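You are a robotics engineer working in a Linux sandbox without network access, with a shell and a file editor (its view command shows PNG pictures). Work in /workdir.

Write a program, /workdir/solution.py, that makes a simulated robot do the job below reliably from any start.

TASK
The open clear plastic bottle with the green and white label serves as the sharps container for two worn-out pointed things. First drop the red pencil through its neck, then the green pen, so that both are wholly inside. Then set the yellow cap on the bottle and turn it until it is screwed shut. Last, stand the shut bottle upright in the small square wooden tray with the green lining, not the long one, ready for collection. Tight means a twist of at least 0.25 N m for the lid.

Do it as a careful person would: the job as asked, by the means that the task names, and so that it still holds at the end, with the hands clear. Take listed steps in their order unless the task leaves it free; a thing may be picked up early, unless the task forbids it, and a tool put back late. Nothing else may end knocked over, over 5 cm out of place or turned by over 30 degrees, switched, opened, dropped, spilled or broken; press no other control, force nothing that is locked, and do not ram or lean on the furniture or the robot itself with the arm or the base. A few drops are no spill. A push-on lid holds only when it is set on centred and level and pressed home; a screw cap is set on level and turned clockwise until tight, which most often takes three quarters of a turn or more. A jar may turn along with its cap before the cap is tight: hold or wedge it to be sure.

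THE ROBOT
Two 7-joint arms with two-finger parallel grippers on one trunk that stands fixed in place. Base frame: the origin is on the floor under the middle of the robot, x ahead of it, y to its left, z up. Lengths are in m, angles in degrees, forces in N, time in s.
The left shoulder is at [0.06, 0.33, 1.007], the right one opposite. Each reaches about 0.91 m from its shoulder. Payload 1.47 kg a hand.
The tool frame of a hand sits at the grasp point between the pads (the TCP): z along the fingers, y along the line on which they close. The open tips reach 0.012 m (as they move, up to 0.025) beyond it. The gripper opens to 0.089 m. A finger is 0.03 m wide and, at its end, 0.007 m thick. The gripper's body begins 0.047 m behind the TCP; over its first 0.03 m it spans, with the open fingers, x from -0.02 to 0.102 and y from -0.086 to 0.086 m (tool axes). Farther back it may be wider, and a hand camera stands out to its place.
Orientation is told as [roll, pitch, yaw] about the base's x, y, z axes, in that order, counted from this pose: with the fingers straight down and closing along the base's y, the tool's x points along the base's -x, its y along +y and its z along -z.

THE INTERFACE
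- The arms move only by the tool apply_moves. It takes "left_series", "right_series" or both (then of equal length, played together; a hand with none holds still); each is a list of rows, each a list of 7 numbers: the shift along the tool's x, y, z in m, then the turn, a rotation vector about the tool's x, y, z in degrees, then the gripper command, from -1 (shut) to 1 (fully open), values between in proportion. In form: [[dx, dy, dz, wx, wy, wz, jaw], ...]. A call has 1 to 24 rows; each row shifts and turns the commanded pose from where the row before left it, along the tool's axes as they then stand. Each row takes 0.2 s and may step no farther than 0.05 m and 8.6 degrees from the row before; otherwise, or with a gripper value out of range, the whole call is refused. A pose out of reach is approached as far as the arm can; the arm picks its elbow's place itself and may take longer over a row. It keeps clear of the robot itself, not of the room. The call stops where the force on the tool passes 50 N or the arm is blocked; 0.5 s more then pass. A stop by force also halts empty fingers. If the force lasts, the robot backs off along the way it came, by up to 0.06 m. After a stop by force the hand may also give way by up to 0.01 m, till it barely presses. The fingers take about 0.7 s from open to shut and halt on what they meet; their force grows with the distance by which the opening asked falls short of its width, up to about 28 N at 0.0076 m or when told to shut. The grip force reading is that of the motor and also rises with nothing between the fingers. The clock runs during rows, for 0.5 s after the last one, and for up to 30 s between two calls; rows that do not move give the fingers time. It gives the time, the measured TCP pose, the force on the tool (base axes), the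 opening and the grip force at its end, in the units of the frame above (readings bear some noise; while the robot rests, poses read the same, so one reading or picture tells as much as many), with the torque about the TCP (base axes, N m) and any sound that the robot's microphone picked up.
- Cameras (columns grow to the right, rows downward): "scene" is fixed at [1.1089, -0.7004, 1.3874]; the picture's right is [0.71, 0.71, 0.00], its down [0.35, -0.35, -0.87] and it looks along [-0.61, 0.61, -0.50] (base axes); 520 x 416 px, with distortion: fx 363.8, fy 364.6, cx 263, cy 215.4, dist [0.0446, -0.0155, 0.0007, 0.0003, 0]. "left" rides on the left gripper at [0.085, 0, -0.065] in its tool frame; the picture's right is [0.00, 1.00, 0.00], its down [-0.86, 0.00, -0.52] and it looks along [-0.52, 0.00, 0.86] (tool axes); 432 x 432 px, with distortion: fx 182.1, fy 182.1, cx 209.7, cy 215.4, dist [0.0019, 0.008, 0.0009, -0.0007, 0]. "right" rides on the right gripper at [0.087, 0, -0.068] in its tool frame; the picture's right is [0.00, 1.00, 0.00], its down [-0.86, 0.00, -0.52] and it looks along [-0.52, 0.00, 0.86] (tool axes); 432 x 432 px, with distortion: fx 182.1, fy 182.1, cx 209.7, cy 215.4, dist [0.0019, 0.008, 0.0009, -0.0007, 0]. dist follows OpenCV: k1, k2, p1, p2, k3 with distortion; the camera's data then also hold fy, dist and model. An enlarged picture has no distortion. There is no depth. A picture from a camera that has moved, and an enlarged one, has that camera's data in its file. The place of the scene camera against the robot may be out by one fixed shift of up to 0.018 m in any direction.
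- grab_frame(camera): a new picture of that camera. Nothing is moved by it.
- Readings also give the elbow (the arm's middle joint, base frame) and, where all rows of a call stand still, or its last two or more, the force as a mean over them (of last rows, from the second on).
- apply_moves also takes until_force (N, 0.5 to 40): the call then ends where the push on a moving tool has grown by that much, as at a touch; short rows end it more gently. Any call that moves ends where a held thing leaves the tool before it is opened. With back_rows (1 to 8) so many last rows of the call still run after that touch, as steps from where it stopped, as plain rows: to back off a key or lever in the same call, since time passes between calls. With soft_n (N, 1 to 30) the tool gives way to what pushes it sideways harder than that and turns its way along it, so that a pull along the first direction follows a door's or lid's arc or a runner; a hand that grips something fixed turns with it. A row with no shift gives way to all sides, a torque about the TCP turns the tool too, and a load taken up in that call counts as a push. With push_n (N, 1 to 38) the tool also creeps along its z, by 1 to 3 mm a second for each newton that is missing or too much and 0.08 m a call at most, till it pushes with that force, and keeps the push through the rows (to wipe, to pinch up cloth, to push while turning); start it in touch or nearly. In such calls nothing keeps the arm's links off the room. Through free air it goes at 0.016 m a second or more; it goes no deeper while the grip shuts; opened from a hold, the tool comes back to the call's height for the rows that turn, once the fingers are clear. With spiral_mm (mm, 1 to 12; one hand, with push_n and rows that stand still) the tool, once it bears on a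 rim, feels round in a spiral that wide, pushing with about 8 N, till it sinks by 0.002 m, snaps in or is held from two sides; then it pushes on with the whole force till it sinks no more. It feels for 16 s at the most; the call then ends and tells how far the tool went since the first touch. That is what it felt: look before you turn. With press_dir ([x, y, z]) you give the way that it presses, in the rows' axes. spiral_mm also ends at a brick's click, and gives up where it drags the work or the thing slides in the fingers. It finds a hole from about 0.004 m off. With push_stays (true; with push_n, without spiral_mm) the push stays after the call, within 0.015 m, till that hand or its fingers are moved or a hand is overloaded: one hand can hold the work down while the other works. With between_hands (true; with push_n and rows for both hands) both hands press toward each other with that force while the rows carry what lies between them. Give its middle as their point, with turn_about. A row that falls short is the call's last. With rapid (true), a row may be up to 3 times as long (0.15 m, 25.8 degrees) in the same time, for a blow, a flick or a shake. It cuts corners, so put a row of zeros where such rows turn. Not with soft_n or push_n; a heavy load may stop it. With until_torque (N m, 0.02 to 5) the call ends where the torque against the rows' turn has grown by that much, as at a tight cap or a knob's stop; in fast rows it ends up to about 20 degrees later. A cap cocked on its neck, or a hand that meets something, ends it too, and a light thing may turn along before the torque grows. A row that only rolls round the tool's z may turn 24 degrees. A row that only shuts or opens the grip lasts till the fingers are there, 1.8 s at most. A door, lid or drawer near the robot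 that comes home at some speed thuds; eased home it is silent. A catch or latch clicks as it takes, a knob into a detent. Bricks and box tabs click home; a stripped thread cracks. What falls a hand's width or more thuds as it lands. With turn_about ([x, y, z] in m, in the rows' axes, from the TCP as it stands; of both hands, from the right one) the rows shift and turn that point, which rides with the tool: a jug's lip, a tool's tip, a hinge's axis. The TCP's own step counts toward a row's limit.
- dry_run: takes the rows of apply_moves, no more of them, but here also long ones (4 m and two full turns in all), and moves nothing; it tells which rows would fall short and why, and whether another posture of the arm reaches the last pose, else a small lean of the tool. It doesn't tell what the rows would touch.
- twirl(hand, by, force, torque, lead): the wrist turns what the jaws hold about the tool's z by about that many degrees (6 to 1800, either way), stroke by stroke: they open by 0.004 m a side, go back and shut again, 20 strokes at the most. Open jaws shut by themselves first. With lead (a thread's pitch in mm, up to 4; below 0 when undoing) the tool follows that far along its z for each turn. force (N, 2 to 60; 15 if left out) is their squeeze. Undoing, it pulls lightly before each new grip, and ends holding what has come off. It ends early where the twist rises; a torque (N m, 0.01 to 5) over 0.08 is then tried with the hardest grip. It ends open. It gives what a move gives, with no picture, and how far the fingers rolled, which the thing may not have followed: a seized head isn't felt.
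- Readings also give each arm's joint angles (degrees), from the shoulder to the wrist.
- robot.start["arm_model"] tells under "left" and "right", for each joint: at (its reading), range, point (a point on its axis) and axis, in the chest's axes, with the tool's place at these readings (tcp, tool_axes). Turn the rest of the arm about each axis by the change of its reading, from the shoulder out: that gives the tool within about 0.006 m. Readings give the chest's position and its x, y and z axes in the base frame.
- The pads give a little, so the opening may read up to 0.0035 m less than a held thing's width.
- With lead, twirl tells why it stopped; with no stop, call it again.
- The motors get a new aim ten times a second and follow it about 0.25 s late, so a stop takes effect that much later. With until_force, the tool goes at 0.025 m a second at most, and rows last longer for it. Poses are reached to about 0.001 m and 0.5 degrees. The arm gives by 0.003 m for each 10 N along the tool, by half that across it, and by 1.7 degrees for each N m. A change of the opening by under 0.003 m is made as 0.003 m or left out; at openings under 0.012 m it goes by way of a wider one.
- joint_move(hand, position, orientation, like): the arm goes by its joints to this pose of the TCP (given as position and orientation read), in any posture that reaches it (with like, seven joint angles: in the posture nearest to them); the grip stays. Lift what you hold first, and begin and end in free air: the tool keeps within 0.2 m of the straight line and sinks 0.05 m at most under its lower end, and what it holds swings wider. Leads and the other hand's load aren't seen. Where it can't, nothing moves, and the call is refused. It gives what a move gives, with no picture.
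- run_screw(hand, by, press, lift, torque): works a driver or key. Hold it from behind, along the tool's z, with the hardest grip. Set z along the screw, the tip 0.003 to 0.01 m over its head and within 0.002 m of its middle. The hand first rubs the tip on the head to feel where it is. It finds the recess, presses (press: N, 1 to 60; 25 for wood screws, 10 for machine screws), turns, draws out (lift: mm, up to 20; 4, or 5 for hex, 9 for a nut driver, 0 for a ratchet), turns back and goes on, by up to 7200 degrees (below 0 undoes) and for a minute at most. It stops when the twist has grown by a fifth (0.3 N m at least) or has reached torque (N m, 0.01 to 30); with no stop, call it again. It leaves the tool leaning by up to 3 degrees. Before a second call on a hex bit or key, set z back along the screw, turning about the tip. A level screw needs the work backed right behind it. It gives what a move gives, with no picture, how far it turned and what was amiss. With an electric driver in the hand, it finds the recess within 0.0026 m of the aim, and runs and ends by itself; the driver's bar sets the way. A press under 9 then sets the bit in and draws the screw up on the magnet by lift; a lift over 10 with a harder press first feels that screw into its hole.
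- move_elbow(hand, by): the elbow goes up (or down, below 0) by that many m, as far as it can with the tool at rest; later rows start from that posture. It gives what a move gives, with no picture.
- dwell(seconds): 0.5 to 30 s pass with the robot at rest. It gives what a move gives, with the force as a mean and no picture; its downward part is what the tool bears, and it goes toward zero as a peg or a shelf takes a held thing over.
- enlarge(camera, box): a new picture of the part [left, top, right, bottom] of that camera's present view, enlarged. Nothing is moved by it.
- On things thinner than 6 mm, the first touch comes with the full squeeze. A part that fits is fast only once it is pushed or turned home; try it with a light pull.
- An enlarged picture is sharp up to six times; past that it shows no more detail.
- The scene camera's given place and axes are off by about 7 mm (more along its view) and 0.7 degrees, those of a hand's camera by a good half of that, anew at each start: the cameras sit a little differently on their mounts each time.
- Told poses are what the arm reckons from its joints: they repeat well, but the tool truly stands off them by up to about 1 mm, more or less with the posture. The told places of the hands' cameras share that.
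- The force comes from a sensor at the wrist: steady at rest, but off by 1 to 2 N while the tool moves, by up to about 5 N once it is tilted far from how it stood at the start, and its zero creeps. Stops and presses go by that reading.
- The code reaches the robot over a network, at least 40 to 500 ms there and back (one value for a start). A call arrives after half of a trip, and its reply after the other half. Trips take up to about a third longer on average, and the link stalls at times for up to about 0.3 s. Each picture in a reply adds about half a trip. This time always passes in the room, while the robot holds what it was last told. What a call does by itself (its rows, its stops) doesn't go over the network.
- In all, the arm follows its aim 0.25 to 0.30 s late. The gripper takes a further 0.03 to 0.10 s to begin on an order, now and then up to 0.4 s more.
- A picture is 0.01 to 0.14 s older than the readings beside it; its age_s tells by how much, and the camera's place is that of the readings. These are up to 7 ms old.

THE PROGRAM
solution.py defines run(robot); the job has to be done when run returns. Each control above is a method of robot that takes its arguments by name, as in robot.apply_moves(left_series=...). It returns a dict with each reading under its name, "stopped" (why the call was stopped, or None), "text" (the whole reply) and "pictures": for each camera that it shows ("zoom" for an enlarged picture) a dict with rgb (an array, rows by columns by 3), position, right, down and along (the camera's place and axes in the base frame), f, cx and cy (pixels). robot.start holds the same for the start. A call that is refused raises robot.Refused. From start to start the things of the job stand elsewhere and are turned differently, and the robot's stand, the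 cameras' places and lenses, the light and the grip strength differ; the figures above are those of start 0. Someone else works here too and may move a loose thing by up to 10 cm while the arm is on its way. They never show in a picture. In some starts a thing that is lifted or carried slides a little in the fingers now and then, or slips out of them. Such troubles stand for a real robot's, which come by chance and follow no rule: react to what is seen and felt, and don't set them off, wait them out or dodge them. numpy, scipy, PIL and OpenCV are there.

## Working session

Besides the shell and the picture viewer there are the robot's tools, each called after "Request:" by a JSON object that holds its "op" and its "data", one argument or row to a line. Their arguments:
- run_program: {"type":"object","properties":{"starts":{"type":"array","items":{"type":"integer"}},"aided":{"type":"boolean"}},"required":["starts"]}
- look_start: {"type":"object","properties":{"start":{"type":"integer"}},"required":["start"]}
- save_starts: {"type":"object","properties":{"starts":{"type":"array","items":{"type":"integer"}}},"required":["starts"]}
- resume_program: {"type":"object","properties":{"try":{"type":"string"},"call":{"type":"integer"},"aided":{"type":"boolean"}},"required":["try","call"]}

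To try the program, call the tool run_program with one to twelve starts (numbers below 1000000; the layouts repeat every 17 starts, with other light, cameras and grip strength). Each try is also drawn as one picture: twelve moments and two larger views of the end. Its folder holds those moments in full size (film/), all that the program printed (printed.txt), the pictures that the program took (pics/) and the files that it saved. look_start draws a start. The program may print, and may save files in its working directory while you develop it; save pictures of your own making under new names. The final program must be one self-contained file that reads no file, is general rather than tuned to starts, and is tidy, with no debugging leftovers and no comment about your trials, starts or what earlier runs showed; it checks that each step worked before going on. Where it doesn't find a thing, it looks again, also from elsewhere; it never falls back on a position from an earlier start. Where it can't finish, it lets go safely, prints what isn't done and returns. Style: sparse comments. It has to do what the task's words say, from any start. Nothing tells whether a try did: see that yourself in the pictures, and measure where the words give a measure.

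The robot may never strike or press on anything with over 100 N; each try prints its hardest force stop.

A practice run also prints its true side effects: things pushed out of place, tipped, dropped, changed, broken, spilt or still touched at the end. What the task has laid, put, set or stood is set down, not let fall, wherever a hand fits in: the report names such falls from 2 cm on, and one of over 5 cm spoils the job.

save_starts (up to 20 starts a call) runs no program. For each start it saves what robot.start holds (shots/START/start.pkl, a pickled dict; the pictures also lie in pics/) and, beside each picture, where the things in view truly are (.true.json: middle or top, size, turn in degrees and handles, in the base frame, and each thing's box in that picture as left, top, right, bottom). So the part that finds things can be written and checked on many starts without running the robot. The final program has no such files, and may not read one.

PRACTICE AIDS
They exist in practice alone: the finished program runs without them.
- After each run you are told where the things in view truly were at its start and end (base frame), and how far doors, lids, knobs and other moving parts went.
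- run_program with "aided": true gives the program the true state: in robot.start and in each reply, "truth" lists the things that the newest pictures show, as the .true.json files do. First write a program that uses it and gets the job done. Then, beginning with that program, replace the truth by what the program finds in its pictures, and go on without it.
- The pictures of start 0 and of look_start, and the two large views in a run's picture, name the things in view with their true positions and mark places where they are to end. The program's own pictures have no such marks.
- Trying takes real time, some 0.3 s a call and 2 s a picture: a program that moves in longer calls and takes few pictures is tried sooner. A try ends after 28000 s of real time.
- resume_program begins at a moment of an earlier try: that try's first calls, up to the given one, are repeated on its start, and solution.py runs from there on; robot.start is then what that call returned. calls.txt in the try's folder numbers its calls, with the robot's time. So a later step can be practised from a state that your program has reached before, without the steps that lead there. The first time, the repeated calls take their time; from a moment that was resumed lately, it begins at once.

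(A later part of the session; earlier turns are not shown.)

```bash
cd /workdir && cat dev/src/p1.py && cat dev/src/p3.py && cat dev/build.sh
```

```text
"""Drop the pencil and the pen into the bottle, screw its cap on and stand it in the square tray."""
from collections import namedtuple

import cv2
import numpy as np
from scipy import ndimage
from scipy.optimize import least_squares
from scipy.spatial.transform import Rotation

HANDS = ('left', 'right')
SIDE = {'left': 1, 'right': -1}
OTHER = {'left': 'right', 'right': 'left'}
UP = np.array([0.0, 0.0, 1.0])
POINT_DOWN = np.diag([-1.0, 1.0, -1.0])
FULL_GAP = 0.0889

TABLE = 0.75
WORK_AREA = [(0.34, 0.88), (-0.66, 0.6)]
LOOKOUTS = (0.6, 0.19, 1.18, 5), (0.52, 0.3, 1.2, 0), (0.62, 0.16, 1.12, 80), (0.5, 0.18, 1.15, 180)
TRAVEL, LEVEL_TRAVEL = TABLE + 0.28, TABLE + 0.34
BOTTLE_RADIUS = 0.032
MOUTH = TABLE + 0.213
RING_RADIUS, RING = 0.0152, TABLE + 0.1975
CAP_RADIUS, CAP_HEIGHT = 0.01555, 0.012
TRAY_HALF, TRAY_FLOOR, TRAY_RIM = 0.037, TABLE + 0.005, TABLE + 0.016
TIGHT, TIGHT_ENOUGH = 0.36, 0.31
ATTEMPTS = 6

# Distances run from the tip; band is the coloured part of the barrel.
Stick = namedtuple('Stick', 'name colour length radius band')
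PENCIL = Stick('pencil', 'red', 0.172, 0.0038, (0.014, 0.149))
PEN = Stick('pen', 'green', 0.142, 0.005, (0.053, 0.135))
STICK_GRIP, PINCH_HEIGHT = 0.085, 0.0262
GRIP_WIDTHS = {'pencil': (0.003, 0.016), 'pen': (0.003, 0.016), 'cap': (0.027, 0.036), 'neck': (0.022, 0.038),
               'bottle': (0.058, 0.068)}


def note(*a):  #dbg
    with open('log.txt', 'a') as f: print(f'{note.time:.1f}#{note.calls}', *a, file=f)  #dbg
note.time, note.calls = 0, 0  #dbg
np.set_printoptions(precision=4, suppress=True, linewidth=200)  #dbg
class Trouble(Exception):
    """A step could not be done."""


def heading(degrees):
    a = np.radians(degrees)
    return np.stack([np.cos(a), np.sin(a), np.zeros_like(a)], -1)


def bearing(vector):
    return np.degrees(np.arctan2(vector[1], vector[0]))


def wrap(degrees):
    return (degrees + 180) % 360 - 180


def at(point, z):
    return np.array([point[0], point[1], z])


def apart(a, b):
    return np.linalg.norm(a[..., :2] - b[..., :2], axis=-1)


def pose(point, yaw, lean=0.0, toward=0.0):
    """Position, yaw, and the fingers' lean out of the plumb line as a level vector in degrees."""
    return np.r_[point, yaw, lean * heading(toward)[:2]]


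def swing(lean):
    return Rotation.from_rotvec([lean[1], -lean[0], 0], degrees=True).as_matrix()


def tool_axes(q):
    return swing(q[4:]) @ Rotation.from_euler('z', q[3], degrees=True).as_matrix() @ POINT_DOWN


class Rig:
    """The two arms and their cameras."""

    def __init__(self, robot):
        self.robot = robot
        self.state = dict(robot.start)
        self.jaw = {h: 1.0 for h in HANDS}
        self.mount = {h: np.zeros(6) for h in HANDS}
        self.sightings = {h: [] for h in HANDS}
        self.shoulder, self.lens, self.white, self.yaw = {}, {}, {}, {}
        for h in HANDS:
            picture = robot.start['pictures'][h]
            self.shoulder[h] = np.add(self.state['chest position'], self.state['arm_model'][h]['point'][0])
            self.yaw[h] = self.unwound(h, self.position(h), self.state[h + '_orientation'][2])
            # The pale gripper body at the picture's foot serves as the white reference.
            body = np.median(picture['rgb'][400:, 130:300].reshape(-1, 3), 0) + 1.0
            self.white[h] = body / body[1]
            axes = self.axes(h)
            self.lens[h] = dict(picture, position=axes.T @ (picture['position'] - self.position(h)),
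                                **{k: axes.T @ picture[k] for k in ('right', 'down', 'along')})

    def call(self, control, **arguments):
        reply = getattr(self.robot, control)(**arguments)
        self.state.update(reply)
        note.time, note.calls = reply.get('time', note.time), note.calls + 1  #dbg
        if 'heard' in reply['text']: note([l for l in reply['text'].split('\n') if 'heard' in l])  #dbg
        return reply

    def position(self, hand):
        return np.array(self.state[hand + '_position'], float)

    def axes(self, hand):
        return Rotation.from_euler('xyz', self.state[hand + '_orientation'], degrees=True).as_matrix() @ POINT_DOWN

    def gap(self, hand):
        return self.state[hand + '_finger_gap']

    def pose(self, hand):
        axes = self.axes(hand)
        lean = np.degrees(np.arccos(np.clip(-axes[2, 2], -1, 1))) * heading(bearing(axes[:, 2]))[:2]
        yaw = bearing(swing(lean).T @ -axes[:, 0])
        return np.r_[self.position(hand), self.yaw[hand] + wrap(yaw - self.yaw[hand]), lean]

    def outward(self, hand, point):
        return bearing((point[..., :2] - self.shoulder[hand][:2]).T)

    def nearer(self, point):
        return min(HANDS, key=lambda h: apart(point, self.shoulder[h]))

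    def upright(self, hand, point, yaw):
        return pose(point, self.unwound(hand, point, yaw))

    def unwound(self, hand, point, yaw, margin=0):
        """The yaw as the wrist can take it: its one turn begins and ends facing outward."""
        out = self.outward(hand, point)
        return out + np.clip((yaw - out) % 360, margin, 360 - margin)

    def stretch(self, hand, q):
        """How far the wrist is from the shoulder at this pose."""
        fingers = tool_axes(q)[:, 2]
        arm = q[:3] - 0.247 * fingers - self.shoulder[hand]
        along = arm @ fingers
        return np.hypot(along, np.linalg.norm(arm - along * fingers) - 0.076)

    def within_reach(self, hand, q):
        q = q.copy()
        while self.stretch(hand, q) > 0.632 and np.hypot(*q[4:]) < 60:
            q[4:] += 0.5 * heading(self.outward(hand, q))[:2]
        return q

    def track(self, hand, stops, step, pace):
        poses, last = [], self.pose(hand)
        for q in stops:
            shift, turn = np.linalg.norm((q - last)[:3]), np.linalg.norm((q - last)[3:])
            count = int(max(shift / step, turn / 7.5 / pace)) + 1
            poses += [self.within_reach(hand, last + (q - last) * (i + 1) / count) for i in range(count)]
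            last = q
        return poses

    def play(self, routes, step=0.04, **options):
        """Takes each hand through its poses; gives why it was stopped, if it was."""
        pace = 2.8 if options.get('rapid') else 1
        tracks = {h: self.track(h, stops, step, pace) for h, stops in routes.items()}
        total, done = max(map(len, tracks.values())), 0
        while done < total:
            last = {h: self.pose(h) for h in tracks}
            rows, count = {h: [] for h in tracks}, 0
            while done < total and count < 24:
                goal = {h: t[min(done, len(t) - 1)] for h, t in tracks.items()}
                share = min(row_share(last[h], goal[h], pace) for h in tracks)
                for h in tracks:
                    q = last[h] + share * (goal[h] - last[h])
                    rows[h].append(row(last[h], q) + [self.jaw[h]])
                    last[h] = q
                done, count = done + (share == 1), count + 1
            stopped = self.call('apply_moves', **{h + '_series': r for h, r in rows.items()}, **options)['stopped']
            for h in tracks:
                self.rewind(h, last[h], stopped)
                miss = self.pose(h) - last[h]  #dbg
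                note(f"move {h} {np.round(last[h], 3).tolist()} rows {count} miss {np.round(miss * [1e3, 1e3, 1e3, 1, 1, 1], 1).tolist()} j {np.round(self.state[h + '_joint angles']).astype(int).tolist()} {stopped or ''}")  #dbg
            if stopped:
                return stopped
        return None

    def rewind(self, hand, aim, stopped):
        self.yaw[hand] = self.yaw[hand] if stopped else aim[3]
        self.yaw[hand] = self.pose(hand)[3]

    def move(self, hand, *stops, **options):
        return self.play({hand: stops}, **options)

    def roll(self, hand, yaw):
        """Turns the hand about its own axis."""
        by = self.pose(hand)[3] - yaw
        count = int(abs(by) / 20) + 1
        stopped = self.call('apply_moves', **{hand + '_series': [[0, 0, 0, 0, 0, by / count, self.jaw[hand]]] * count})['stopped']
        self.rewind(hand, [0, 0, 0, yaw], stopped)

    def set_gap(self, hand, gap):
        self.jaw[hand] = float(np.clip(2 * gap / FULL_GAP - 1, -1, 1))

    def grip(self, hand, gap):
        self.set_gap(hand, gap)
        return self.call('apply_moves', **{hand + '_series': [[0, 0, 0, 0, 0, 0, self.jaw[hand]]]})

    def picture(self, hand, box):
        return self.call('enlarge', camera=hand, box=[int(v) for v in box])['pictures']['zoom']

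    def view(self, hand, picture):
        return View(picture, self.mount[hand], self.white[hand])

    def look(self, hand, point, radius):
        """An enlarged view of the ball of this radius about the point."""
        lens = self.lens[hand]
        seen = self.axes(hand).T @ (point - self.position(hand)) - lens['position']
        u, v, depth = (seen @ lens[k] for k in ('right', 'down', 'along'))
        depth = max(depth, 0.02)
        size = lens['rgb'].shape[0]
        half = int(np.clip(lens['f'] * radius * np.linalg.norm(seen) / depth ** 2, size / 12, size / 2))
        u, v = np.clip([lens['cx'] + lens['f'] * u / depth, lens['cy'] + lens['f'] * v / depth], half, size - half)
        return self.view(hand, self.picture(hand, [u - half, v - half, u + half, v + half]))

    def panorama(self, hand):
        """Two enlarged pictures side by side, of all that the camera sees past the fingers."""
        size = len(self.lens[hand]['rgb']) // 2
        halves = [self.picture(hand, [u, 30, u + size, 30 + size]) for u in (0, size)]
        return self.view(hand, dict(halves[0], rgb=np.hstack([half['rgb'] for half in halves])))

    def calibrate(self, hand, sights):
        """Corrects the camera's mount from several sights (view, point) of one thing at a known height.

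        Gives the thing's place, or None if the sights disagree.
        """
        groups = self.sightings[hand] + [sights]

        def hits(mount, group):
            for view, point in group:
                eye, axes = view.camera(mount)
                ray = axes @ view.axes.T @ (point - view.eye)
                yield eye + ray * (point[2] - eye[2]) / ray[2], ray / np.linalg.norm(ray)

        def scatter(mount, group):
            points, rays = map(np.array, zip(*hits(mount, group)))
            centre = np.average(points, 0, rays[:, 2] ** 2)
            return centre, np.cross(points - centre, rays).ravel()

        spread = np.array([0.002, 0.002, 0.005, 0.004, 0.004, 0.004])
        fit = least_squares(lambda m: np.concatenate([m / spread] + [scatter(m, g)[1] / 0.0004 for g in groups]),
                            self.mount[hand], x_scale=spread)
        note('calib', hand, np.round(fit.x[:3] * 1e3, 1), np.round(np.degrees(fit.x[3:]), 2), 'cost', round(fit.cost, 1), scatter(fit.x, sights)[0], np.round(scatter(fit.x, sights)[1] * 1e3, 1))  #dbg
        if fit.cost > 12 + 3 * len(groups):
            return None
        self.sightings[hand], self.mount[hand] = groups, fit.x
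        return scatter(fit.x, sights)[0]

    def viewpoint(self, hand, eye, yaw, lean=0.0, toward=0.0):
        """The pose that puts the hand's camera at eye."""
        q = pose(eye, yaw, lean, toward)
        q[:3] -= tool_axes(q) @ self.lens[hand]['position']
        q[3] = self.unwound(hand, q, yaw)
        return q


def row(a, b):
    axes = tool_axes(a)
    turn = Rotation.from_matrix(axes.T @ tool_axes(b)).as_rotvec(degrees=True)
    return [float(v) for v in np.r_[axes.T @ (b - a)[:3], turn]]


def row_share(a, b, pace):
    """The part of the way from a to b that one row can take."""
    share = 1
    while True:
        step = row(a, a + share * (b - a))
        if np.linalg.norm(step[:3]) < 0.049 * pace and np.linalg.norm(step[3:]) < 8.5 * pace:
            return share
        share *= 0.8

#!/bin/bash
cd /workdir/dev/src
if [ "$1" = final ]; then cat p1.py p2.py p3.py p4.py | grep -v '#dbg$' > /workdir/solution.py; else cat p1.py p2.py p3.py p4.py "$@" > /workdir/solution.py; fi
cd /workdir && python3 -B -c "import solution" && wc -l solution.py
```

```bash
cd /workdir && cat dev/src/p2.py
```

```text
class View:
    """An undistorted picture with its camera's corrected place and its colour maps."""

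    def __init__(self, picture, mount, white):
        self.picture = picture
        self.told_axes = np.array([picture[k] for k in ('right', 'down', 'along')], float).T
        self.eye, self.axes = self.camera(mount)
        rgb = cv2.GaussianBlur((picture['rgb'] / white).astype(np.float32), (0, 0), 0.7)
        r, g, b = cv2.split(rgb)
        self.light = np.log(rgb.mean(2) + 6)
        level = np.maximum(r, g) + 8
        self.colour = {'yellow': (np.minimum(r, g) - b - np.maximum(r - 1.4 * g, 0)) / level,
                       'red': (r - g - np.abs(g - b)) / level,
                       'green': (g - np.maximum(r, b)) / level}

    def camera(self, mount):
        return (self.picture['position'] + self.told_axes @ mount[:3],
                self.told_axes @ Rotation.from_rotvec(mount[3:]).as_matrix())

    def project(self, points):
        seen = (points - self.eye) @ self.axes
        depth = np.maximum(seen[..., 2:], 1e-3)
        return self.picture['f'] * seen[..., :2] / depth + [self.picture['cx'], self.picture['cy']]

    def shows(self, points):
        pixels = self.project(points)
        return np.all((pixels > 1) & (pixels < np.array(self.light.shape[::-1]) - 2), -1)

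    def sample(self, image, points):
        """The image's values at a two-dimensional array of points in the room."""
        pixels = self.project(points).astype(np.float32)
        return np.vstack([cv2.remap(image, part, None, cv2.INTER_LINEAR, borderMode=cv2.BORDER_REPLICATE)
                          for part in np.array_split(pixels, len(pixels) // 30000 + 1)])

    def pixel_size(self, point):
        return np.linalg.norm(point - self.eye) / self.picture['f']


def level_grid(area, z, step):
    x, y = np.meshgrid(np.arange(*area[0], step), np.arange(*area[1], step), indexing='ij')
    return np.stack([x, y, np.full_like(x, z)], -1)


def around(point, reach):
    return [(point[0] - reach, point[0] + reach), (point[1] - reach, point[1] + reach)]


def fit_outline(view, image, outline, guess, spans, plane=UP):
    """Fits a flat outline(parameters) -> (points, outward normals) to where the image falls off outward.

    Gives the parameters and the share of the outline that lies on a clear edge.
    """
    guess = np.r_[guess, 0.0]
    for span in spans:
        points, outward = outline(guess[:-1])
        normals = np.cross(np.cross(plane, outward), points - view.eye)
        normals *= (np.sign((normals * outward).sum(1)) / np.linalg.norm(normals, axis=1))[:, None]
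        pixel = view.pixel_size(points[0])
        span = max(span, 2.5 * pixel)
        steps = guess[-1] + np.linspace(span, -span, 61)
        profiles = view.sample(image, points[:, None] + steps[:, None] * normals[:, None])
        rise = ndimage.gaussian_filter1d(np.maximum.accumulate(profiles, 1), 4, axis=1, order=1, mode='nearest')
        edges = points + steps[rise.argmax(1), None] * normals
        weight = np.clip(rise.max(1) / 0.006, 0, 1) * view.shows(points)
        scale = max(span / 6, pixel / 2)

        # The last parameter takes up blur and rounded corners, which swell the outline evenly.
        def misfit(p, start=guess):
            off = ((outline(p[:-1])[0] - edges) * normals).sum(1) + p[-1]
            return np.r_[weight * off / scale, 10 * (p - start), p[-1] / 0.001]

        guess = least_squares(misfit, guess, loss='cauchy', x_scale=0.001).x
    view.swell = guess[-1]  #dbg
    view.share = np.mean((np.abs(misfit(guess)[:len(weight)]) < 2) & (weight > 0.6))  #dbg
    return guess[:-1], np.mean((np.abs(misfit(guess)[:len(weight)]) < 2) & (weight > 0.6))


def near_arc(view, centres, radius, z, spread, count):
    """Points and outward normals on the camera's side of level circles."""
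    facing = bearing((view.eye - centres).T)
    normals = heading(np.asarray(facing)[..., None] + np.linspace(-spread, spread, count))
    return (centres * [1, 1, 0] + z * UP)[..., None, :] + radius * normals, normals


def fit_round(view, centre, radius, z, spread=88):
    """The centre of a yellow cylinder's lower edge from its near arc, or None."""
    normals = near_arc(view, centre, radius, z, spread, 45)[1]
    found, share = fit_outline(view, view.colour['yellow'], lambda c: (at(c, z) + radius * normals, normals),
                               centre[:2], (0.003, 0.0015, 0.001))
    return at(found, z) if share > 0.5 else None


def ring_scores(view, centres):
    yellow = view.colour['yellow']
    band = view.sample(yellow, near_arc(view, centres, RING_RADIUS - 0.0005, RING + 0.002, 100, 20)[0])
    beyond = view.sample(yellow, near_arc(view, centres, RING_RADIUS + 0.004, RING - 0.001, 100, 20)[0])
    contrast = (band - np.maximum(beyond, 0.05)).reshape(-1, 5, 4).mean(2)
    return (contrast.mean(1) + contrast.min(1)) / 2


def cap_scores(view, centres):
    yellow = view.colour['yellow']
    face = view.sample(yellow, near_arc(view, centres, 0.6 * CAP_RADIUS, TABLE + CAP_HEIGHT, 160, 9)[0])
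    beyond = near_arc(view, centres, CAP_RADIUS + 0.006, TABLE, 165, 12)[0]
    beyond[:, [0, 1, 2, 9, 10, 11], 2] += CAP_HEIGHT
    return (face.mean(1) + face.min(1)) / 2 - np.sort(np.maximum(view.sample(yellow, beyond), 0.05), 1)[:, 6:].mean(1)


def best_place(views, scores, area, z, step):
    """Where the views together agree most with a yellow pattern, with the best view's score and that view."""
    grid = level_grid(area, z, step).reshape(-1, 3)
    table = np.zeros((len(views), len(grid)))
    for view, line in zip(views, table):
        size = 2 * int(0.017 / view.pixel_size(grid.mean(0))) + 3
        close = view.sample(cv2.dilate(view.colour['yellow'], np.ones((size, size))), grid[:, None])[:, 0]
        worth = view.shows(grid) & (close > 0.2)
        if worth.any():
            line[worth] = np.maximum(scores(view, grid[worth]), 0)
    best = table.sum(0).argmax()
    best_place.score = table[:, best]  #dbg
    return grid[best], table[:, best].max(), views[table[:, best].argmax()]


def find_ring(views, area):
    """The bottle's axis, from the yellow ring on its neck."""
    place, score, view = best_place(views, ring_scores, area, RING, 0.0015)
    return fit_round(view, place, RING_RADIUS, RING) if score > 0.12 else None


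def find_cap(views, area):
    place, score, view = best_place(views, cap_scores, area, TABLE, 0.0025)
    return fit_round(view, place, CAP_RADIUS, TABLE) if score > 0.15 else None


def square(centre, yaw, half, z, count):
    """Points and outward normals along the four sides of a level square."""
    normals = np.repeat(heading(yaw + np.arange(0, 360, 90)), count, 0)
    along = np.tile(np.linspace(-0.75, 0.75, count), 4)[:, None] * np.cross(UP, normals)
    return at(centre, z) + half * (normals + along), normals


def along_sides(view, colour, places, yaw, half, z):
    points = places[:, None] * [1, 1, 0] + square((0, 0), yaw, half, z, 5)[0]
    return view.sample(view.colour[colour], points).reshape(-1, 4, 5).mean(2)


def rim_contrast(view, places, yaw):
    """How clearly each side of the tray's wooden rim stands out, were the tray at these places."""
    return (along_sides(view, 'yellow', places, yaw, TRAY_HALF + 0.003, TRAY_RIM)
            - along_sides(view, 'yellow', places, yaw, TRAY_HALF + 0.018, TRAY_RIM))


def find_tray(views, area):
    """The middle of the empty small tray: a green square with a wooden rim on all four sides."""
    best = (0.09, None, None, None)
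    grid = level_grid(area, TRAY_FLOOR, 0.003).reshape(-1, 3)
    for view in views:
        inside = grid[:, None] + 0.022 * heading(np.arange(0, 360, 45))
        lining = np.sort(view.sample(view.colour['green'], inside), 1)[:, 1]
        places = grid[(lining > 0.05) & view.shows(inside).all(1)]
        for yaw in range(0, 90, 6) if len(places) else ():
            rim = rim_contrast(view, places, yaw)
            green = along_sides(view, 'green', places, yaw, 0.026, TRAY_FLOOR)
            score = np.minimum(rim.min(1), 0.1) + rim.mean(1) / 2 + np.minimum(green.min(1) - 0.1, 0)
            if score.max() > best[0]:
                best = (score.max(), view, places[score.argmax()], yaw)
    find_tray.dbg = best  #dbg
    _, view, centre, yaw = best
    if view is None:
        return None

    def lining_edge(p):
        points, normals = square(p, np.degrees(p[2] / TRAY_HALF), TRAY_HALF, TRAY_FLOOR, 12)
        points[((view.eye - points) * normals).sum(1) > 0, 2] = TRAY_RIM
        return points, normals

    found, share = fit_outline(view, view.colour['green'], lining_edge, np.r_[centre[:2], np.radians(yaw) * TRAY_HALF],
                               (0.005, 0.003, 0.002))
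    return at(found, TRAY_FLOOR) if share > 0.6 else None


def behind_bottle(view, points, bottle):
    """Which points the bottle's labelled body stands in front of."""
    hidden = np.zeros(points.shape[:-1], bool)
    for z in np.arange(TABLE + 0.04, TABLE + 0.14, 0.015):
        crossing = points + (view.eye - points) * (z - points[..., 2:]) / (view.eye[2] - points[..., 2:])
        hidden |= np.linalg.norm((crossing - bottle)[..., :2], axis=-1) < BOTTLE_RADIUS + 0.008
    return hidden


def bands(view, stick, origin, axes, extent, angles, bottle=None):
    """The likeliest places of a stick's coloured band in the plane of two axes: score, middle and direction."""
    step, half = 0.0015, (stick.band[1] - stick.band[0]) / 2
    grid = origin + level_grid(extent, 0, step)[..., :2] @ axes
    colour = view.sample(view.colour[stick.colour], grid)
    thin = cv2.morphologyEx(cv2.GaussianBlur(colour, (0, 0), 0.8), cv2.MORPH_TOPHAT,
                            cv2.getStructuringElement(cv2.MORPH_ELLIPSE, (15, 15)))
    thin = np.clip(np.minimum(thin - 0.05, 2 * colour) / 0.22, 0, 1) * view.shows(grid)
    if bottle is not None:
        thin *= ~behind_bottle(view, grid, bottle)
    size = int((half + 0.015) / step)
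    offsets = np.stack(np.mgrid[-size:size + 1, -size:size + 1], -1) * step
    scores = []
    for angle in angles:
        along, across = (np.abs(offsets @ heading(angle + a)[:2]) for a in (0, 90))
        band = (along < half) & (across < 0.002)
        flanks = (along < half) & (across > 0.009) & (across < 0.02)
        ends = (along > half + 0.003) & (along < half + 0.012) & (across < 0.002)
        kernel = band / band.sum() - 2 * flanks / flanks.sum() - 0.3 * ends / ends.sum()
        scores.append(cv2.filter2D(thin, -1, kernel.astype(np.float32), borderType=cv2.BORDER_CONSTANT))
    score, angle = np.max(scores, 0), np.array(angles)[np.argmax(scores, 0)]

    def edge(p):
        along, across = (heading(np.degrees(p[2] / half) + a)[:2] @ axes for a in (0, 90))
        run = np.linspace(-0.95, 0.95, 24)[:, None] * half * along
        cut = np.linspace(-0.4, 0.4, 3)[:, None] * stick.radius * across
        points = np.vstack([run + stick.radius * across, run - stick.radius * across, cut + half * along, cut - half * along])
        return origin + p[:2] @ axes + points, np.repeat([across, -across, along, -along], [24, 24, 3, 3], 0)

    for _ in range(4):
        peak = np.unravel_index(score.argmax(), score.shape)
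        if score[peak] < 0.25:
            return
        guess = np.r_[axes @ (grid[peak] - origin), np.radians(angle[peak]) * half]
        p = fit_outline(view, view.colour[stick.colour], edge, guess, (0.004, 0.002), np.cross(*axes))[0]
        yield score[peak], origin + p[:2] @ axes, heading(np.degrees(p[2] / half))[:2] @ axes
        score[np.linalg.norm(grid - grid[peak], axis=-1) < 0.04] = 0


def pointedness(view, stick, middle, way):
    """How much the stick's two ends look as they should if it points this way; about 1 if they do."""
    tip = middle + sum(stick.band) / 2 * way

    def ridge(image, start, end):
        line = tip - np.linspace(start, end, 8)[:, None] * way
        strip = view.sample(image, line + np.array([0, -0.01, 0.01])[:, None, None] * np.cross(UP, way)).mean(1)
        return strip[0] - strip[1:].mean()

    if not view.shows(np.array([tip - 0.008 * way, tip - stick.band[1] * way])).all():
        return 0
    if stick is PENCIL:
        red = view.colour['red']
        return (ridge(view.colour['yellow'], 0.005, 0.012) + ridge(red, 0.164, 0.17) - ridge(red, 0.153, 0.159)
                - max(ridge(red, -0.012, 0.004), 0)) / 0.3
    return (ridge(view.light, 0.008, 0.017) - ridge(view.light, 0.045, 0.051)) / 0.6


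def lies_free(view, stick, middle, way):
    """The share of the band that has the same plain ground on both sides."""
    line = middle + np.linspace(-0.5, 0.5, 20)[:, None] * (stick.band[1] - stick.band[0]) * way
    flanks = line + np.array([-0.021, -0.013, 0.013, 0.021])[:, None, None] * np.cross(UP, way)
    plain = np.ptp(view.sample(view.light, flanks), axis=0) < 0.8
    return np.mean(plain & (view.sample(view.colour[stick.colour], flanks).max(0) < 0.17))


def find_lying(views, area, stick, bottle, last_tip=None):
    """The tip of a stick that lies on the table and the way it points, or None."""
    best, found = 0.8, None
    find_lying.dbg = []  #dbg
    for view in views:
        for score, middle, way in bands(view, stick, (TABLE + stick.radius) * UP, np.eye(3)[:2], area,
                                        range(0, 180, 4), bottle):
            score -= max(0.8 - lies_free(view, stick, middle, way), 0)
            for way in (way, -way):
                tip, cue = middle + sum(stick.band) / 2 * way, pointedness(view, stick, middle, way)
                if last_tip is not None and apart(tip, last_tip) < 0.015:
                    cue = max(cue, 0.5)
                find_lying.dbg.append((round(float(score), 2), round(float(cue), 2)))  #dbg
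                if cue > 0.3 and score + 0.4 * min(cue, 1.2) > best:
                    best, found = score + 0.4 * min(cue, 1.2), (tip, way)
    return found


def bare_reach(views, area):
    """A grid on the table and how far the table is bare about each of its points."""
    step = 0.0025
    grid = level_grid(area, TABLE, step)
    bare = np.zeros(grid.shape[:2], bool)
    for view in views:
        slopes = [ndimage.gaussian_gradient_magnitude(view.sample(image, grid), 1.2) / limit
                  for image, limit in ((view.light, 0.06), (view.colour['green'], 0.025), (view.colour['yellow'], 0.03))]
        bare |= ndimage.binary_erosion((np.max(slopes, 0) < 1) & view.shows(grid), iterations=3)
    return grid, (ndimage.distance_transform_edt(bare) + 3) * step
```

```bash
cd /workdir && sed -n 1,330p dev/src/p4.py
```

```text
def hand_outline(point, yaw, gap):
    """Circles (centre, radius) that cover a hand pointing down, as seen from above."""
    ahead, aside = heading(yaw), (gap / 2 + 0.022) * heading(yaw + 90)
    return [(point, 0.05), (point - 0.075 * ahead, 0.035), (point + 0.03 * ahead, 0.03),
            (point + aside, 0.025), (point - aside, 0.025)]


def holder_outline(point, approach):
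    """The same for a hand that comes at the point from the side."""
    return [(point - back * heading(approach), radius)
            for back, radius in ((0, 0.05), (0.04, 0.085), (0.12, 0.06), (0.2, 0.06), (0.28, 0.06))]


def room(these, those):
    return np.min([apart(a, b) - r - s for a, r in these for b, s in those], 0)


def raised(q, height):
    return q + [0, 0, height, 0, 0, 0]


def at_height(q, z):
    return np.r_[q[:2], z, q[3:]]


def drawn_back(q, distance):
    return q - np.r_[distance * tool_axes(q)[:, 2], 0, 0, 0]


class Job:
    def __init__(self, robot):
        self.rig = Rig(robot)
        self.bottle = None
        self.tray = None
        self.views = []
        self.table_points = []
        self.taken_from = {}
        self.aimed_by = {}

    # Getting about

    def way_out(self, hand):
        """Poses that take a hand clear of what it was working on."""
        q, stops = self.rig.pose(hand), []
        level = np.hypot(*q[4:]) > 60
        if level and q[2] < MOUTH and apart(q, self.bottle) < 0.11:
            q = np.r_[q[:3] - (0.12 - apart(q, self.bottle)) * heading(bearing(q[4:])), q[3:]]
            stops.append(q)
        clear = LEVEL_TRAVEL if level else TRAVEL
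        return stops + [at_height(q, clear)] if q[2] < clear - 0.005 else stops

    def park(self, hand):
        rig = self.rig
        point = np.array([0.42, 0.43 * SIDE[hand], TRAVEL + 0.1])
        turned = rig.pose(hand)[3] - rig.outward(hand, rig.position(hand))
        rig.move(hand, *self.way_out(hand), pose(point, rig.outward(hand, point) + np.clip(turned, 30, 330)))

    def arrive(self, routes, **options):
        stopped = self.rig.play(routes, **options)
        if stopped:
            raise Trouble(stopped.split(';')[0])
        for hand, stops in routes.items():
            miss = self.rig.pose(hand) - self.rig.within_reach(hand, stops[-1])
            if np.linalg.norm(miss[:3]) > 0.01 or np.linalg.norm(miss[3:]) > 10:
                raise Trouble(f'the {hand} arm could not reach its place')

    def travel(self, hand, *stops, **options):
        self.arrive({hand: stops}, **options)

    def lower(self, hand, q, force=3, step=0.005):
        """Moves slowly to the pose or to the first touch; gives by how much it stopped short in height."""
        self.rig.move(hand, q, step=step, until_force=force)
        return self.rig.position(hand)[2] - q[2]

    def check_grip(self, hand, name):
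        least, most = GRIP_WIDTHS[name]
        if not least < self.rig.gap(hand) < most:
            raise Trouble(f'the {name} is not in the fingers')

    def take(self, hand, name, q):
        """Comes down along the fingers to the pose and shuts them."""
        rig = self.rig
        self.travel(hand, drawn_back(q, 0.02))
        if self.lower(hand, q, 4) > 0.003:
            raise Trouble(f'the fingers met something on their way to the {name}')
        rig.move(hand, q, q)
        rig.grip(hand, 0.0)
        self.taken_from[hand] = rig.pose(hand)
        note('took', name, rig.gap(hand), rig.pose(hand) - q, rig.state[hand + '_wrist_force'])  #dbg
        self.check_grip(hand, name)

    def let_go(self):
        """Sets down what the hands hold where it was taken from, opens them and parks them."""
        rig = self.rig
        while self.taken_from:
            hand, q = self.taken_from.popitem()
            if rig.gap(hand) > 0.003:
                if apart(rig.position(hand), q) > 0.01:
                    lifted = raised(q, 0.035)
                    if q[2] > RING:
                        rig.move(hand, at_height(rig.pose(hand), lifted[2]), lifted, step=0.025)
                    else:
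                        rig.move(hand, *self.way_out(hand), at_height(q, LEVEL_TRAVEL), lifted)
                self.lower(hand, raised(q, -0.002))
        for hand in sorted(HANDS, key=lambda h: -rig.position(h)[2]):
            rig.grip(hand, min(rig.gap(hand) + 0.03, FULL_GAP))
            self.park(hand)

    # Finding things

    def survey(self, finder=bool):
        """Looks the table over with both hands, from other places too, until finder(views) finds its thing."""
        rig, views = self.rig, []
        for x, y, z, yaw in LOOKOUTS:
            rig.play({h: self.way_out(h) + 2 * [rig.upright(h, np.array([x, y * SIDE[h], z]), yaw * SIDE[h])]
                      for h in HANDS})
            views = self.views = [rig.panorama(h) for h in HANDS] + views
            bottle = find_ring(views, WORK_AREA)
            note('survey', bottle, best_place.score)  #dbg
            if bottle is not None:
                self.bottle = bottle
                found = finder(views)
                if found is not None:
                    return found
        if bottle is None:
            raise Trouble('the bottle was not found')
        return None

    def find(self, name, finder):
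        """Where the last survey shows a thing; if it does not, a new one is made."""
        found = finder(self.views) if self.views else None
        if found is None:
            found = self.survey(finder)
        if found is None:
            raise Trouble(f'the {name} was not found')
        return found

    def find_near(self, hand, name, finder, guess, size):
        """A close look for a thing, and a wider one if it has been moved; gives the view and what was found."""
        for reach in (0.01, 0.13):
            view = self.rig.look(hand, guess, size + reach)
            found = finder([view], around(guess, 0.003 + reach))
            note('near', hand, name, reach, found, getattr(best_place, 'score', 0), getattr(view, 'share', 0), getattr(view, 'swell', 0))  #dbg
            if found is not None:
                return view, found
        raise Trouble(f'the {name} was no longer where it had been seen')

    def sight_ring(self, hand, viewpoint):
        """Looks at the neck from viewpoint(bottle), and follows the bottle if it has been moved."""
        for _ in range(4):
            q = viewpoint(self.bottle)
            self.travel(hand, q, q)
            view, found = self.find_near(hand, 'bottle', find_ring, self.bottle, RING_RADIUS + 0.005)
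            moved, self.bottle = apart(found, self.bottle), found
            if moved < 0.012 and view.pixel_size(found) < 0.0004:
                return view, found
        raise Trouble('the bottle would not be found twice in one place')

    def check_bottle(self, hand, viewpoint, tolerance):
        before = self.bottle
        if apart(self.sight_ring(hand, viewpoint)[1], before) > tolerance:
            raise Trouble('the bottle has been moved')

    def over_neck(self, hand, turned):
        def viewpoint(bottle):
            q = self.rig.within_reach(hand, pose(at(bottle, TRAVEL), self.rig.outward(hand, bottle) + turned))
            return np.r_[bottle - (TRAVEL - RING) * tool_axes(q)[:, 2], q[3:]]
        return viewpoint

    def approach(self, hand, point):
        """The heading along which this hand comes at the point from the side."""
        far = np.clip((apart(point, self.rig.shoulder[hand]) - 0.8) / 0.08, 0, 1)
        return self.rig.outward(hand, point) - SIDE[hand] * (45 - 25 * far)

    def beside_neck(self, hand):
        """The viewpoint from which this hand watches the other one work at the neck."""
        def viewpoint(bottle):
            way = self.approach(OTHER[hand], bottle) - 90 * SIDE[hand]
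            out = self.rig.outward(hand, bottle - 0.12 * heading(way))
            way = out + SIDE[hand] * max(SIDE[hand] * wrap(way - out), 18)
            return self.rig.viewpoint(hand, bottle - 0.24 * heading(way) + 0.14 * UP, way, 46, way)
        return viewpoint

    def measure_neck(self, hand):
        """Finds the bottle's axis from three sides, which also corrects the hand's camera."""
        first, second = (240, 60)[::SIDE[hand]]
        sights = [self.sight_ring(hand, self.over_neck(hand, first))]
        self.rig.roll(hand, self.rig.pose(hand)[3] + second - first)
        sights += [self.sight_ring(hand, self.over_neck(hand, second)), self.sight_ring(hand, self.beside_neck(hand))]
        found = self.rig.calibrate(hand, sights)
        if found is None:
            raise Trouble('the sights of the bottle disagree')
        self.bottle = found

    # Carrying the bottle

    def neck_grasp(self, hand, place, goal):
        """The pose that holds the neck at this place, leaning outward far enough to reach bottle and goal."""
        rig = self.rig
        toward = rig.outward(hand, max(goal, self.bottle, key=lambda p: apart(p, rig.shoulder[hand])))
        lean = 12
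        while lean < 50 and max(rig.stretch(hand, pose(at(p, MOUTH + 0.035), 0, lean, toward))
                                for p in (goal, self.bottle)) > 0.62:
            lean += 2
        q = pose(at(place, RING), toward + 180, lean, toward)
        return drawn_back(q, 0.016)

    def bottle_hand(self, goal):
        """Chooses the hand that carries the bottle to the goal, and gets it ready."""
        rig = self.rig
        hand = min(HANDS, key=lambda h: max(apart(p, rig.shoulder[h]) for p in (goal, self.bottle)))
        self.park(OTHER[hand])
        rig.set_gap(hand, 0.06)
        if not rig.sightings[hand]:
            self.measure_neck(hand)
            self.park(hand)
        return hand

    def move_bottle(self, hand, goal):
        """Takes the bottle by its neck, carries it low to the goal and stands it there."""
        rig = self.rig
        q = self.neck_grasp(hand, self.bottle, goal)
        offset = q - np.r_[self.bottle, 0, 0, 0]
        self.check_bottle(hand, lambda bottle: drawn_back(offset + np.r_[bottle, 0, 0, 0], 0.06), 0.025)
        self.take(hand, 'neck', offset + np.r_[self.bottle, 0, 0, 0])
        held = self.taken_from[hand]
        q = offset + np.r_[at(goal, RING + goal[2] - TABLE), 0, 0, 0]
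        over = at_height(q, held[2] + 0.032)
        self.travel(hand, at_height(held, over[2]), over, over, step=0.025)
        self.check_grip(hand, 'neck')
        short = self.lower(hand, raised(q, -0.005), step=0.004) - 0.005
        note('set down', short, rig.gap(hand), rig.pose(hand) - q, rig.state[hand + '_wrist_force'])  #dbg
        self.check_grip(hand, 'neck')
        if not -0.003 < short < 0.008:
            raise Trouble('the bottle did not come down at the height of its place')
        del self.taken_from[hand]
        rig.grip(hand, 0.06)
        self.bottle = at(goal, RING)
        self.check_bottle(hand, lambda bottle: drawn_back(offset + np.r_[bottle, 0, 0, 0], 0.07), 0.012)

    def suits_capping(self, places, cap):
        """Whether one hand could hold the bottle at these places while the other fetches the cap and turns it."""
        hand = self.rig.nearer(cap)
        held = holder_outline(places, self.approach(OTHER[hand], places))
        free = np.max([room(hand_outline(cap, yaw, 0.05), held) for yaw, _ in self.cap_yaws(hand, cap)], 0)
        return ((free > 0.005) & (np.abs(apart(places, self.rig.shoulder[hand]) - 0.5) < 0.135)
                & (apart(places, self.rig.shoulder[OTHER[hand]]) < 0.82))

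    def make_room(self, suits):
        """Stands the bottle on a bare place that suits the next step, unless its own does."""
        if suits(self.bottle):
            return
        self.survey()
        grid, bare = bare_reach(self.views, WORK_AREA)
        grid, bare = grid[::2, ::2].reshape(-1, 3), bare[::2, ::2].ravel()
        cap, tray = find_cap(self.views, WORK_AREA), find_tray(self.views, WORK_AREA)
        front = min(p[0] for p in self.table_points + [self.bottle, cap, tray] if p is not None)
        places = grid[(bare > BOTTLE_RADIUS + 0.01) & (grid[:, 0] > front - 0.03)]
        margin = 0.012 * heading(np.arange(0, 360, 60))[:, None]
        places = places[suits(places + margin).all(0)]
        if not len(places):
            raise Trouble('there is no bare place for the bottle')
        cost = apart(places, self.bottle)
        if cap is not None:
            cost += 0.3 * ~self.suits_capping(places + margin, cap).all(0)
        goal = places[cost.argmin()]
        note('relocate', self.bottle, goal, len(places))  #dbg
        hand = self.bottle_hand(goal)
        self.move_bottle(hand, goal)
        self.park(hand)

    # The pencil and the pen

    def stick_finder(self, stick):
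        return lambda views: find_lying(views, WORK_AREA, stick, self.bottle)

    def pick_stick(self, stick):
        """Grips the stick with its point toward the hand's camera, the other hand waiting by the bottle."""
        rig = self.rig
        tip, way = self.find(stick.name, self.stick_finder(stick))
        self.table_points += [tip, tip - stick.length * way]
        point = at(tip - STICK_GRIP * way, TABLE + PINCH_HEIGHT)
        hand = 'left' if apart(point, rig.shoulder['right']) > 0.71 and point[1] > 0 else 'right'
        watcher = OTHER[hand]
        q = pose(point, rig.unwound(hand, point, bearing(way) + 180, margin=6))

        def suits(bottle, margin=0.01):
            return room(hand_outline(q[:3], q[3], 0.03), [(bottle, BOTTLE_RADIUS)]) > margin

        self.make_room(suits)
        self.park(hand)
        if rig.sightings[watcher]:
            self.sight_ring(watcher, self.beside_neck(watcher))
        else:
            self.measure_neck(watcher)
        rig.set_gap(hand, 0.03)
        self.arrive({hand: [at_height(q, TRAVEL + 0.1), at_height(q, TRAVEL)],
                     watcher: [rig.pose(watcher) + [0, 0.18 * SIDE[watcher], 0.05, 0, 0, 0]]})
        for height, radius, tolerance in ((0.13, 0.2, 0.025), (0.045, 0.11, 0.015)):
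            if not suits(self.bottle, 0):
                raise Trouble(f'the {stick.name} lies too near the bottle')
            self.travel(hand, raised(q, height))
            middle = tip - stick.length / 2 * way
            found = find_lying([rig.look(hand, middle, radius)], around(middle, 0.13), stick, self.bottle, tip)
            note('stick', stick.name, found, find_lying.dbg[:4])  #dbg
            if found is None or apart(found[0], tip) > tolerance or found[1] @ way < 0.97:
                raise Trouble(f'the {stick.name} was no longer where it had been seen')
            tip, way = found
            turned = q[3] + wrap(bearing(way) + 180 - q[3]) - rig.outward(hand, q)
            q = pose(at(tip - STICK_GRIP * way, q[2]), rig.outward(hand, q) + np.clip(turned, 6, 354))
        self.take(hand, stick.name, q)
        return hand

    def raise_stick(self, hand, goal):
        """Lifts the stick to the goal, where it hangs point down.

        The fingers are made level on the way up: pointing down, only their very tips keep it from falling.
        """
        q, watcher = self.rig.pose(hand), OTHER[hand]
        toward = self.approach(hand, q)
        free = room(holder_outline(q[:3], toward), [(self.bottle, BOTTLE_RADIUS)]) > 0.07
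        level = pose(at(q, LEVEL_TRAVEL), q[3] + np.clip(goal[3] - q[3], -90, 90), 90, toward)
        self.arrive({hand: [raised(q, 0.03) if free else at_height(q, TRAVEL), level, goal, goal],
                     watcher: [self.beside_neck(watcher)(self.bottle)]}, step=0.07, rapid=True)

    def sight_stick(self, hand, stick, tip, way):
        """The other hand's sight of the neck and of the held stick: its tip and direction in the tool's frame."""
        rig = self.rig
        self.check_grip(hand, stick.name)
```

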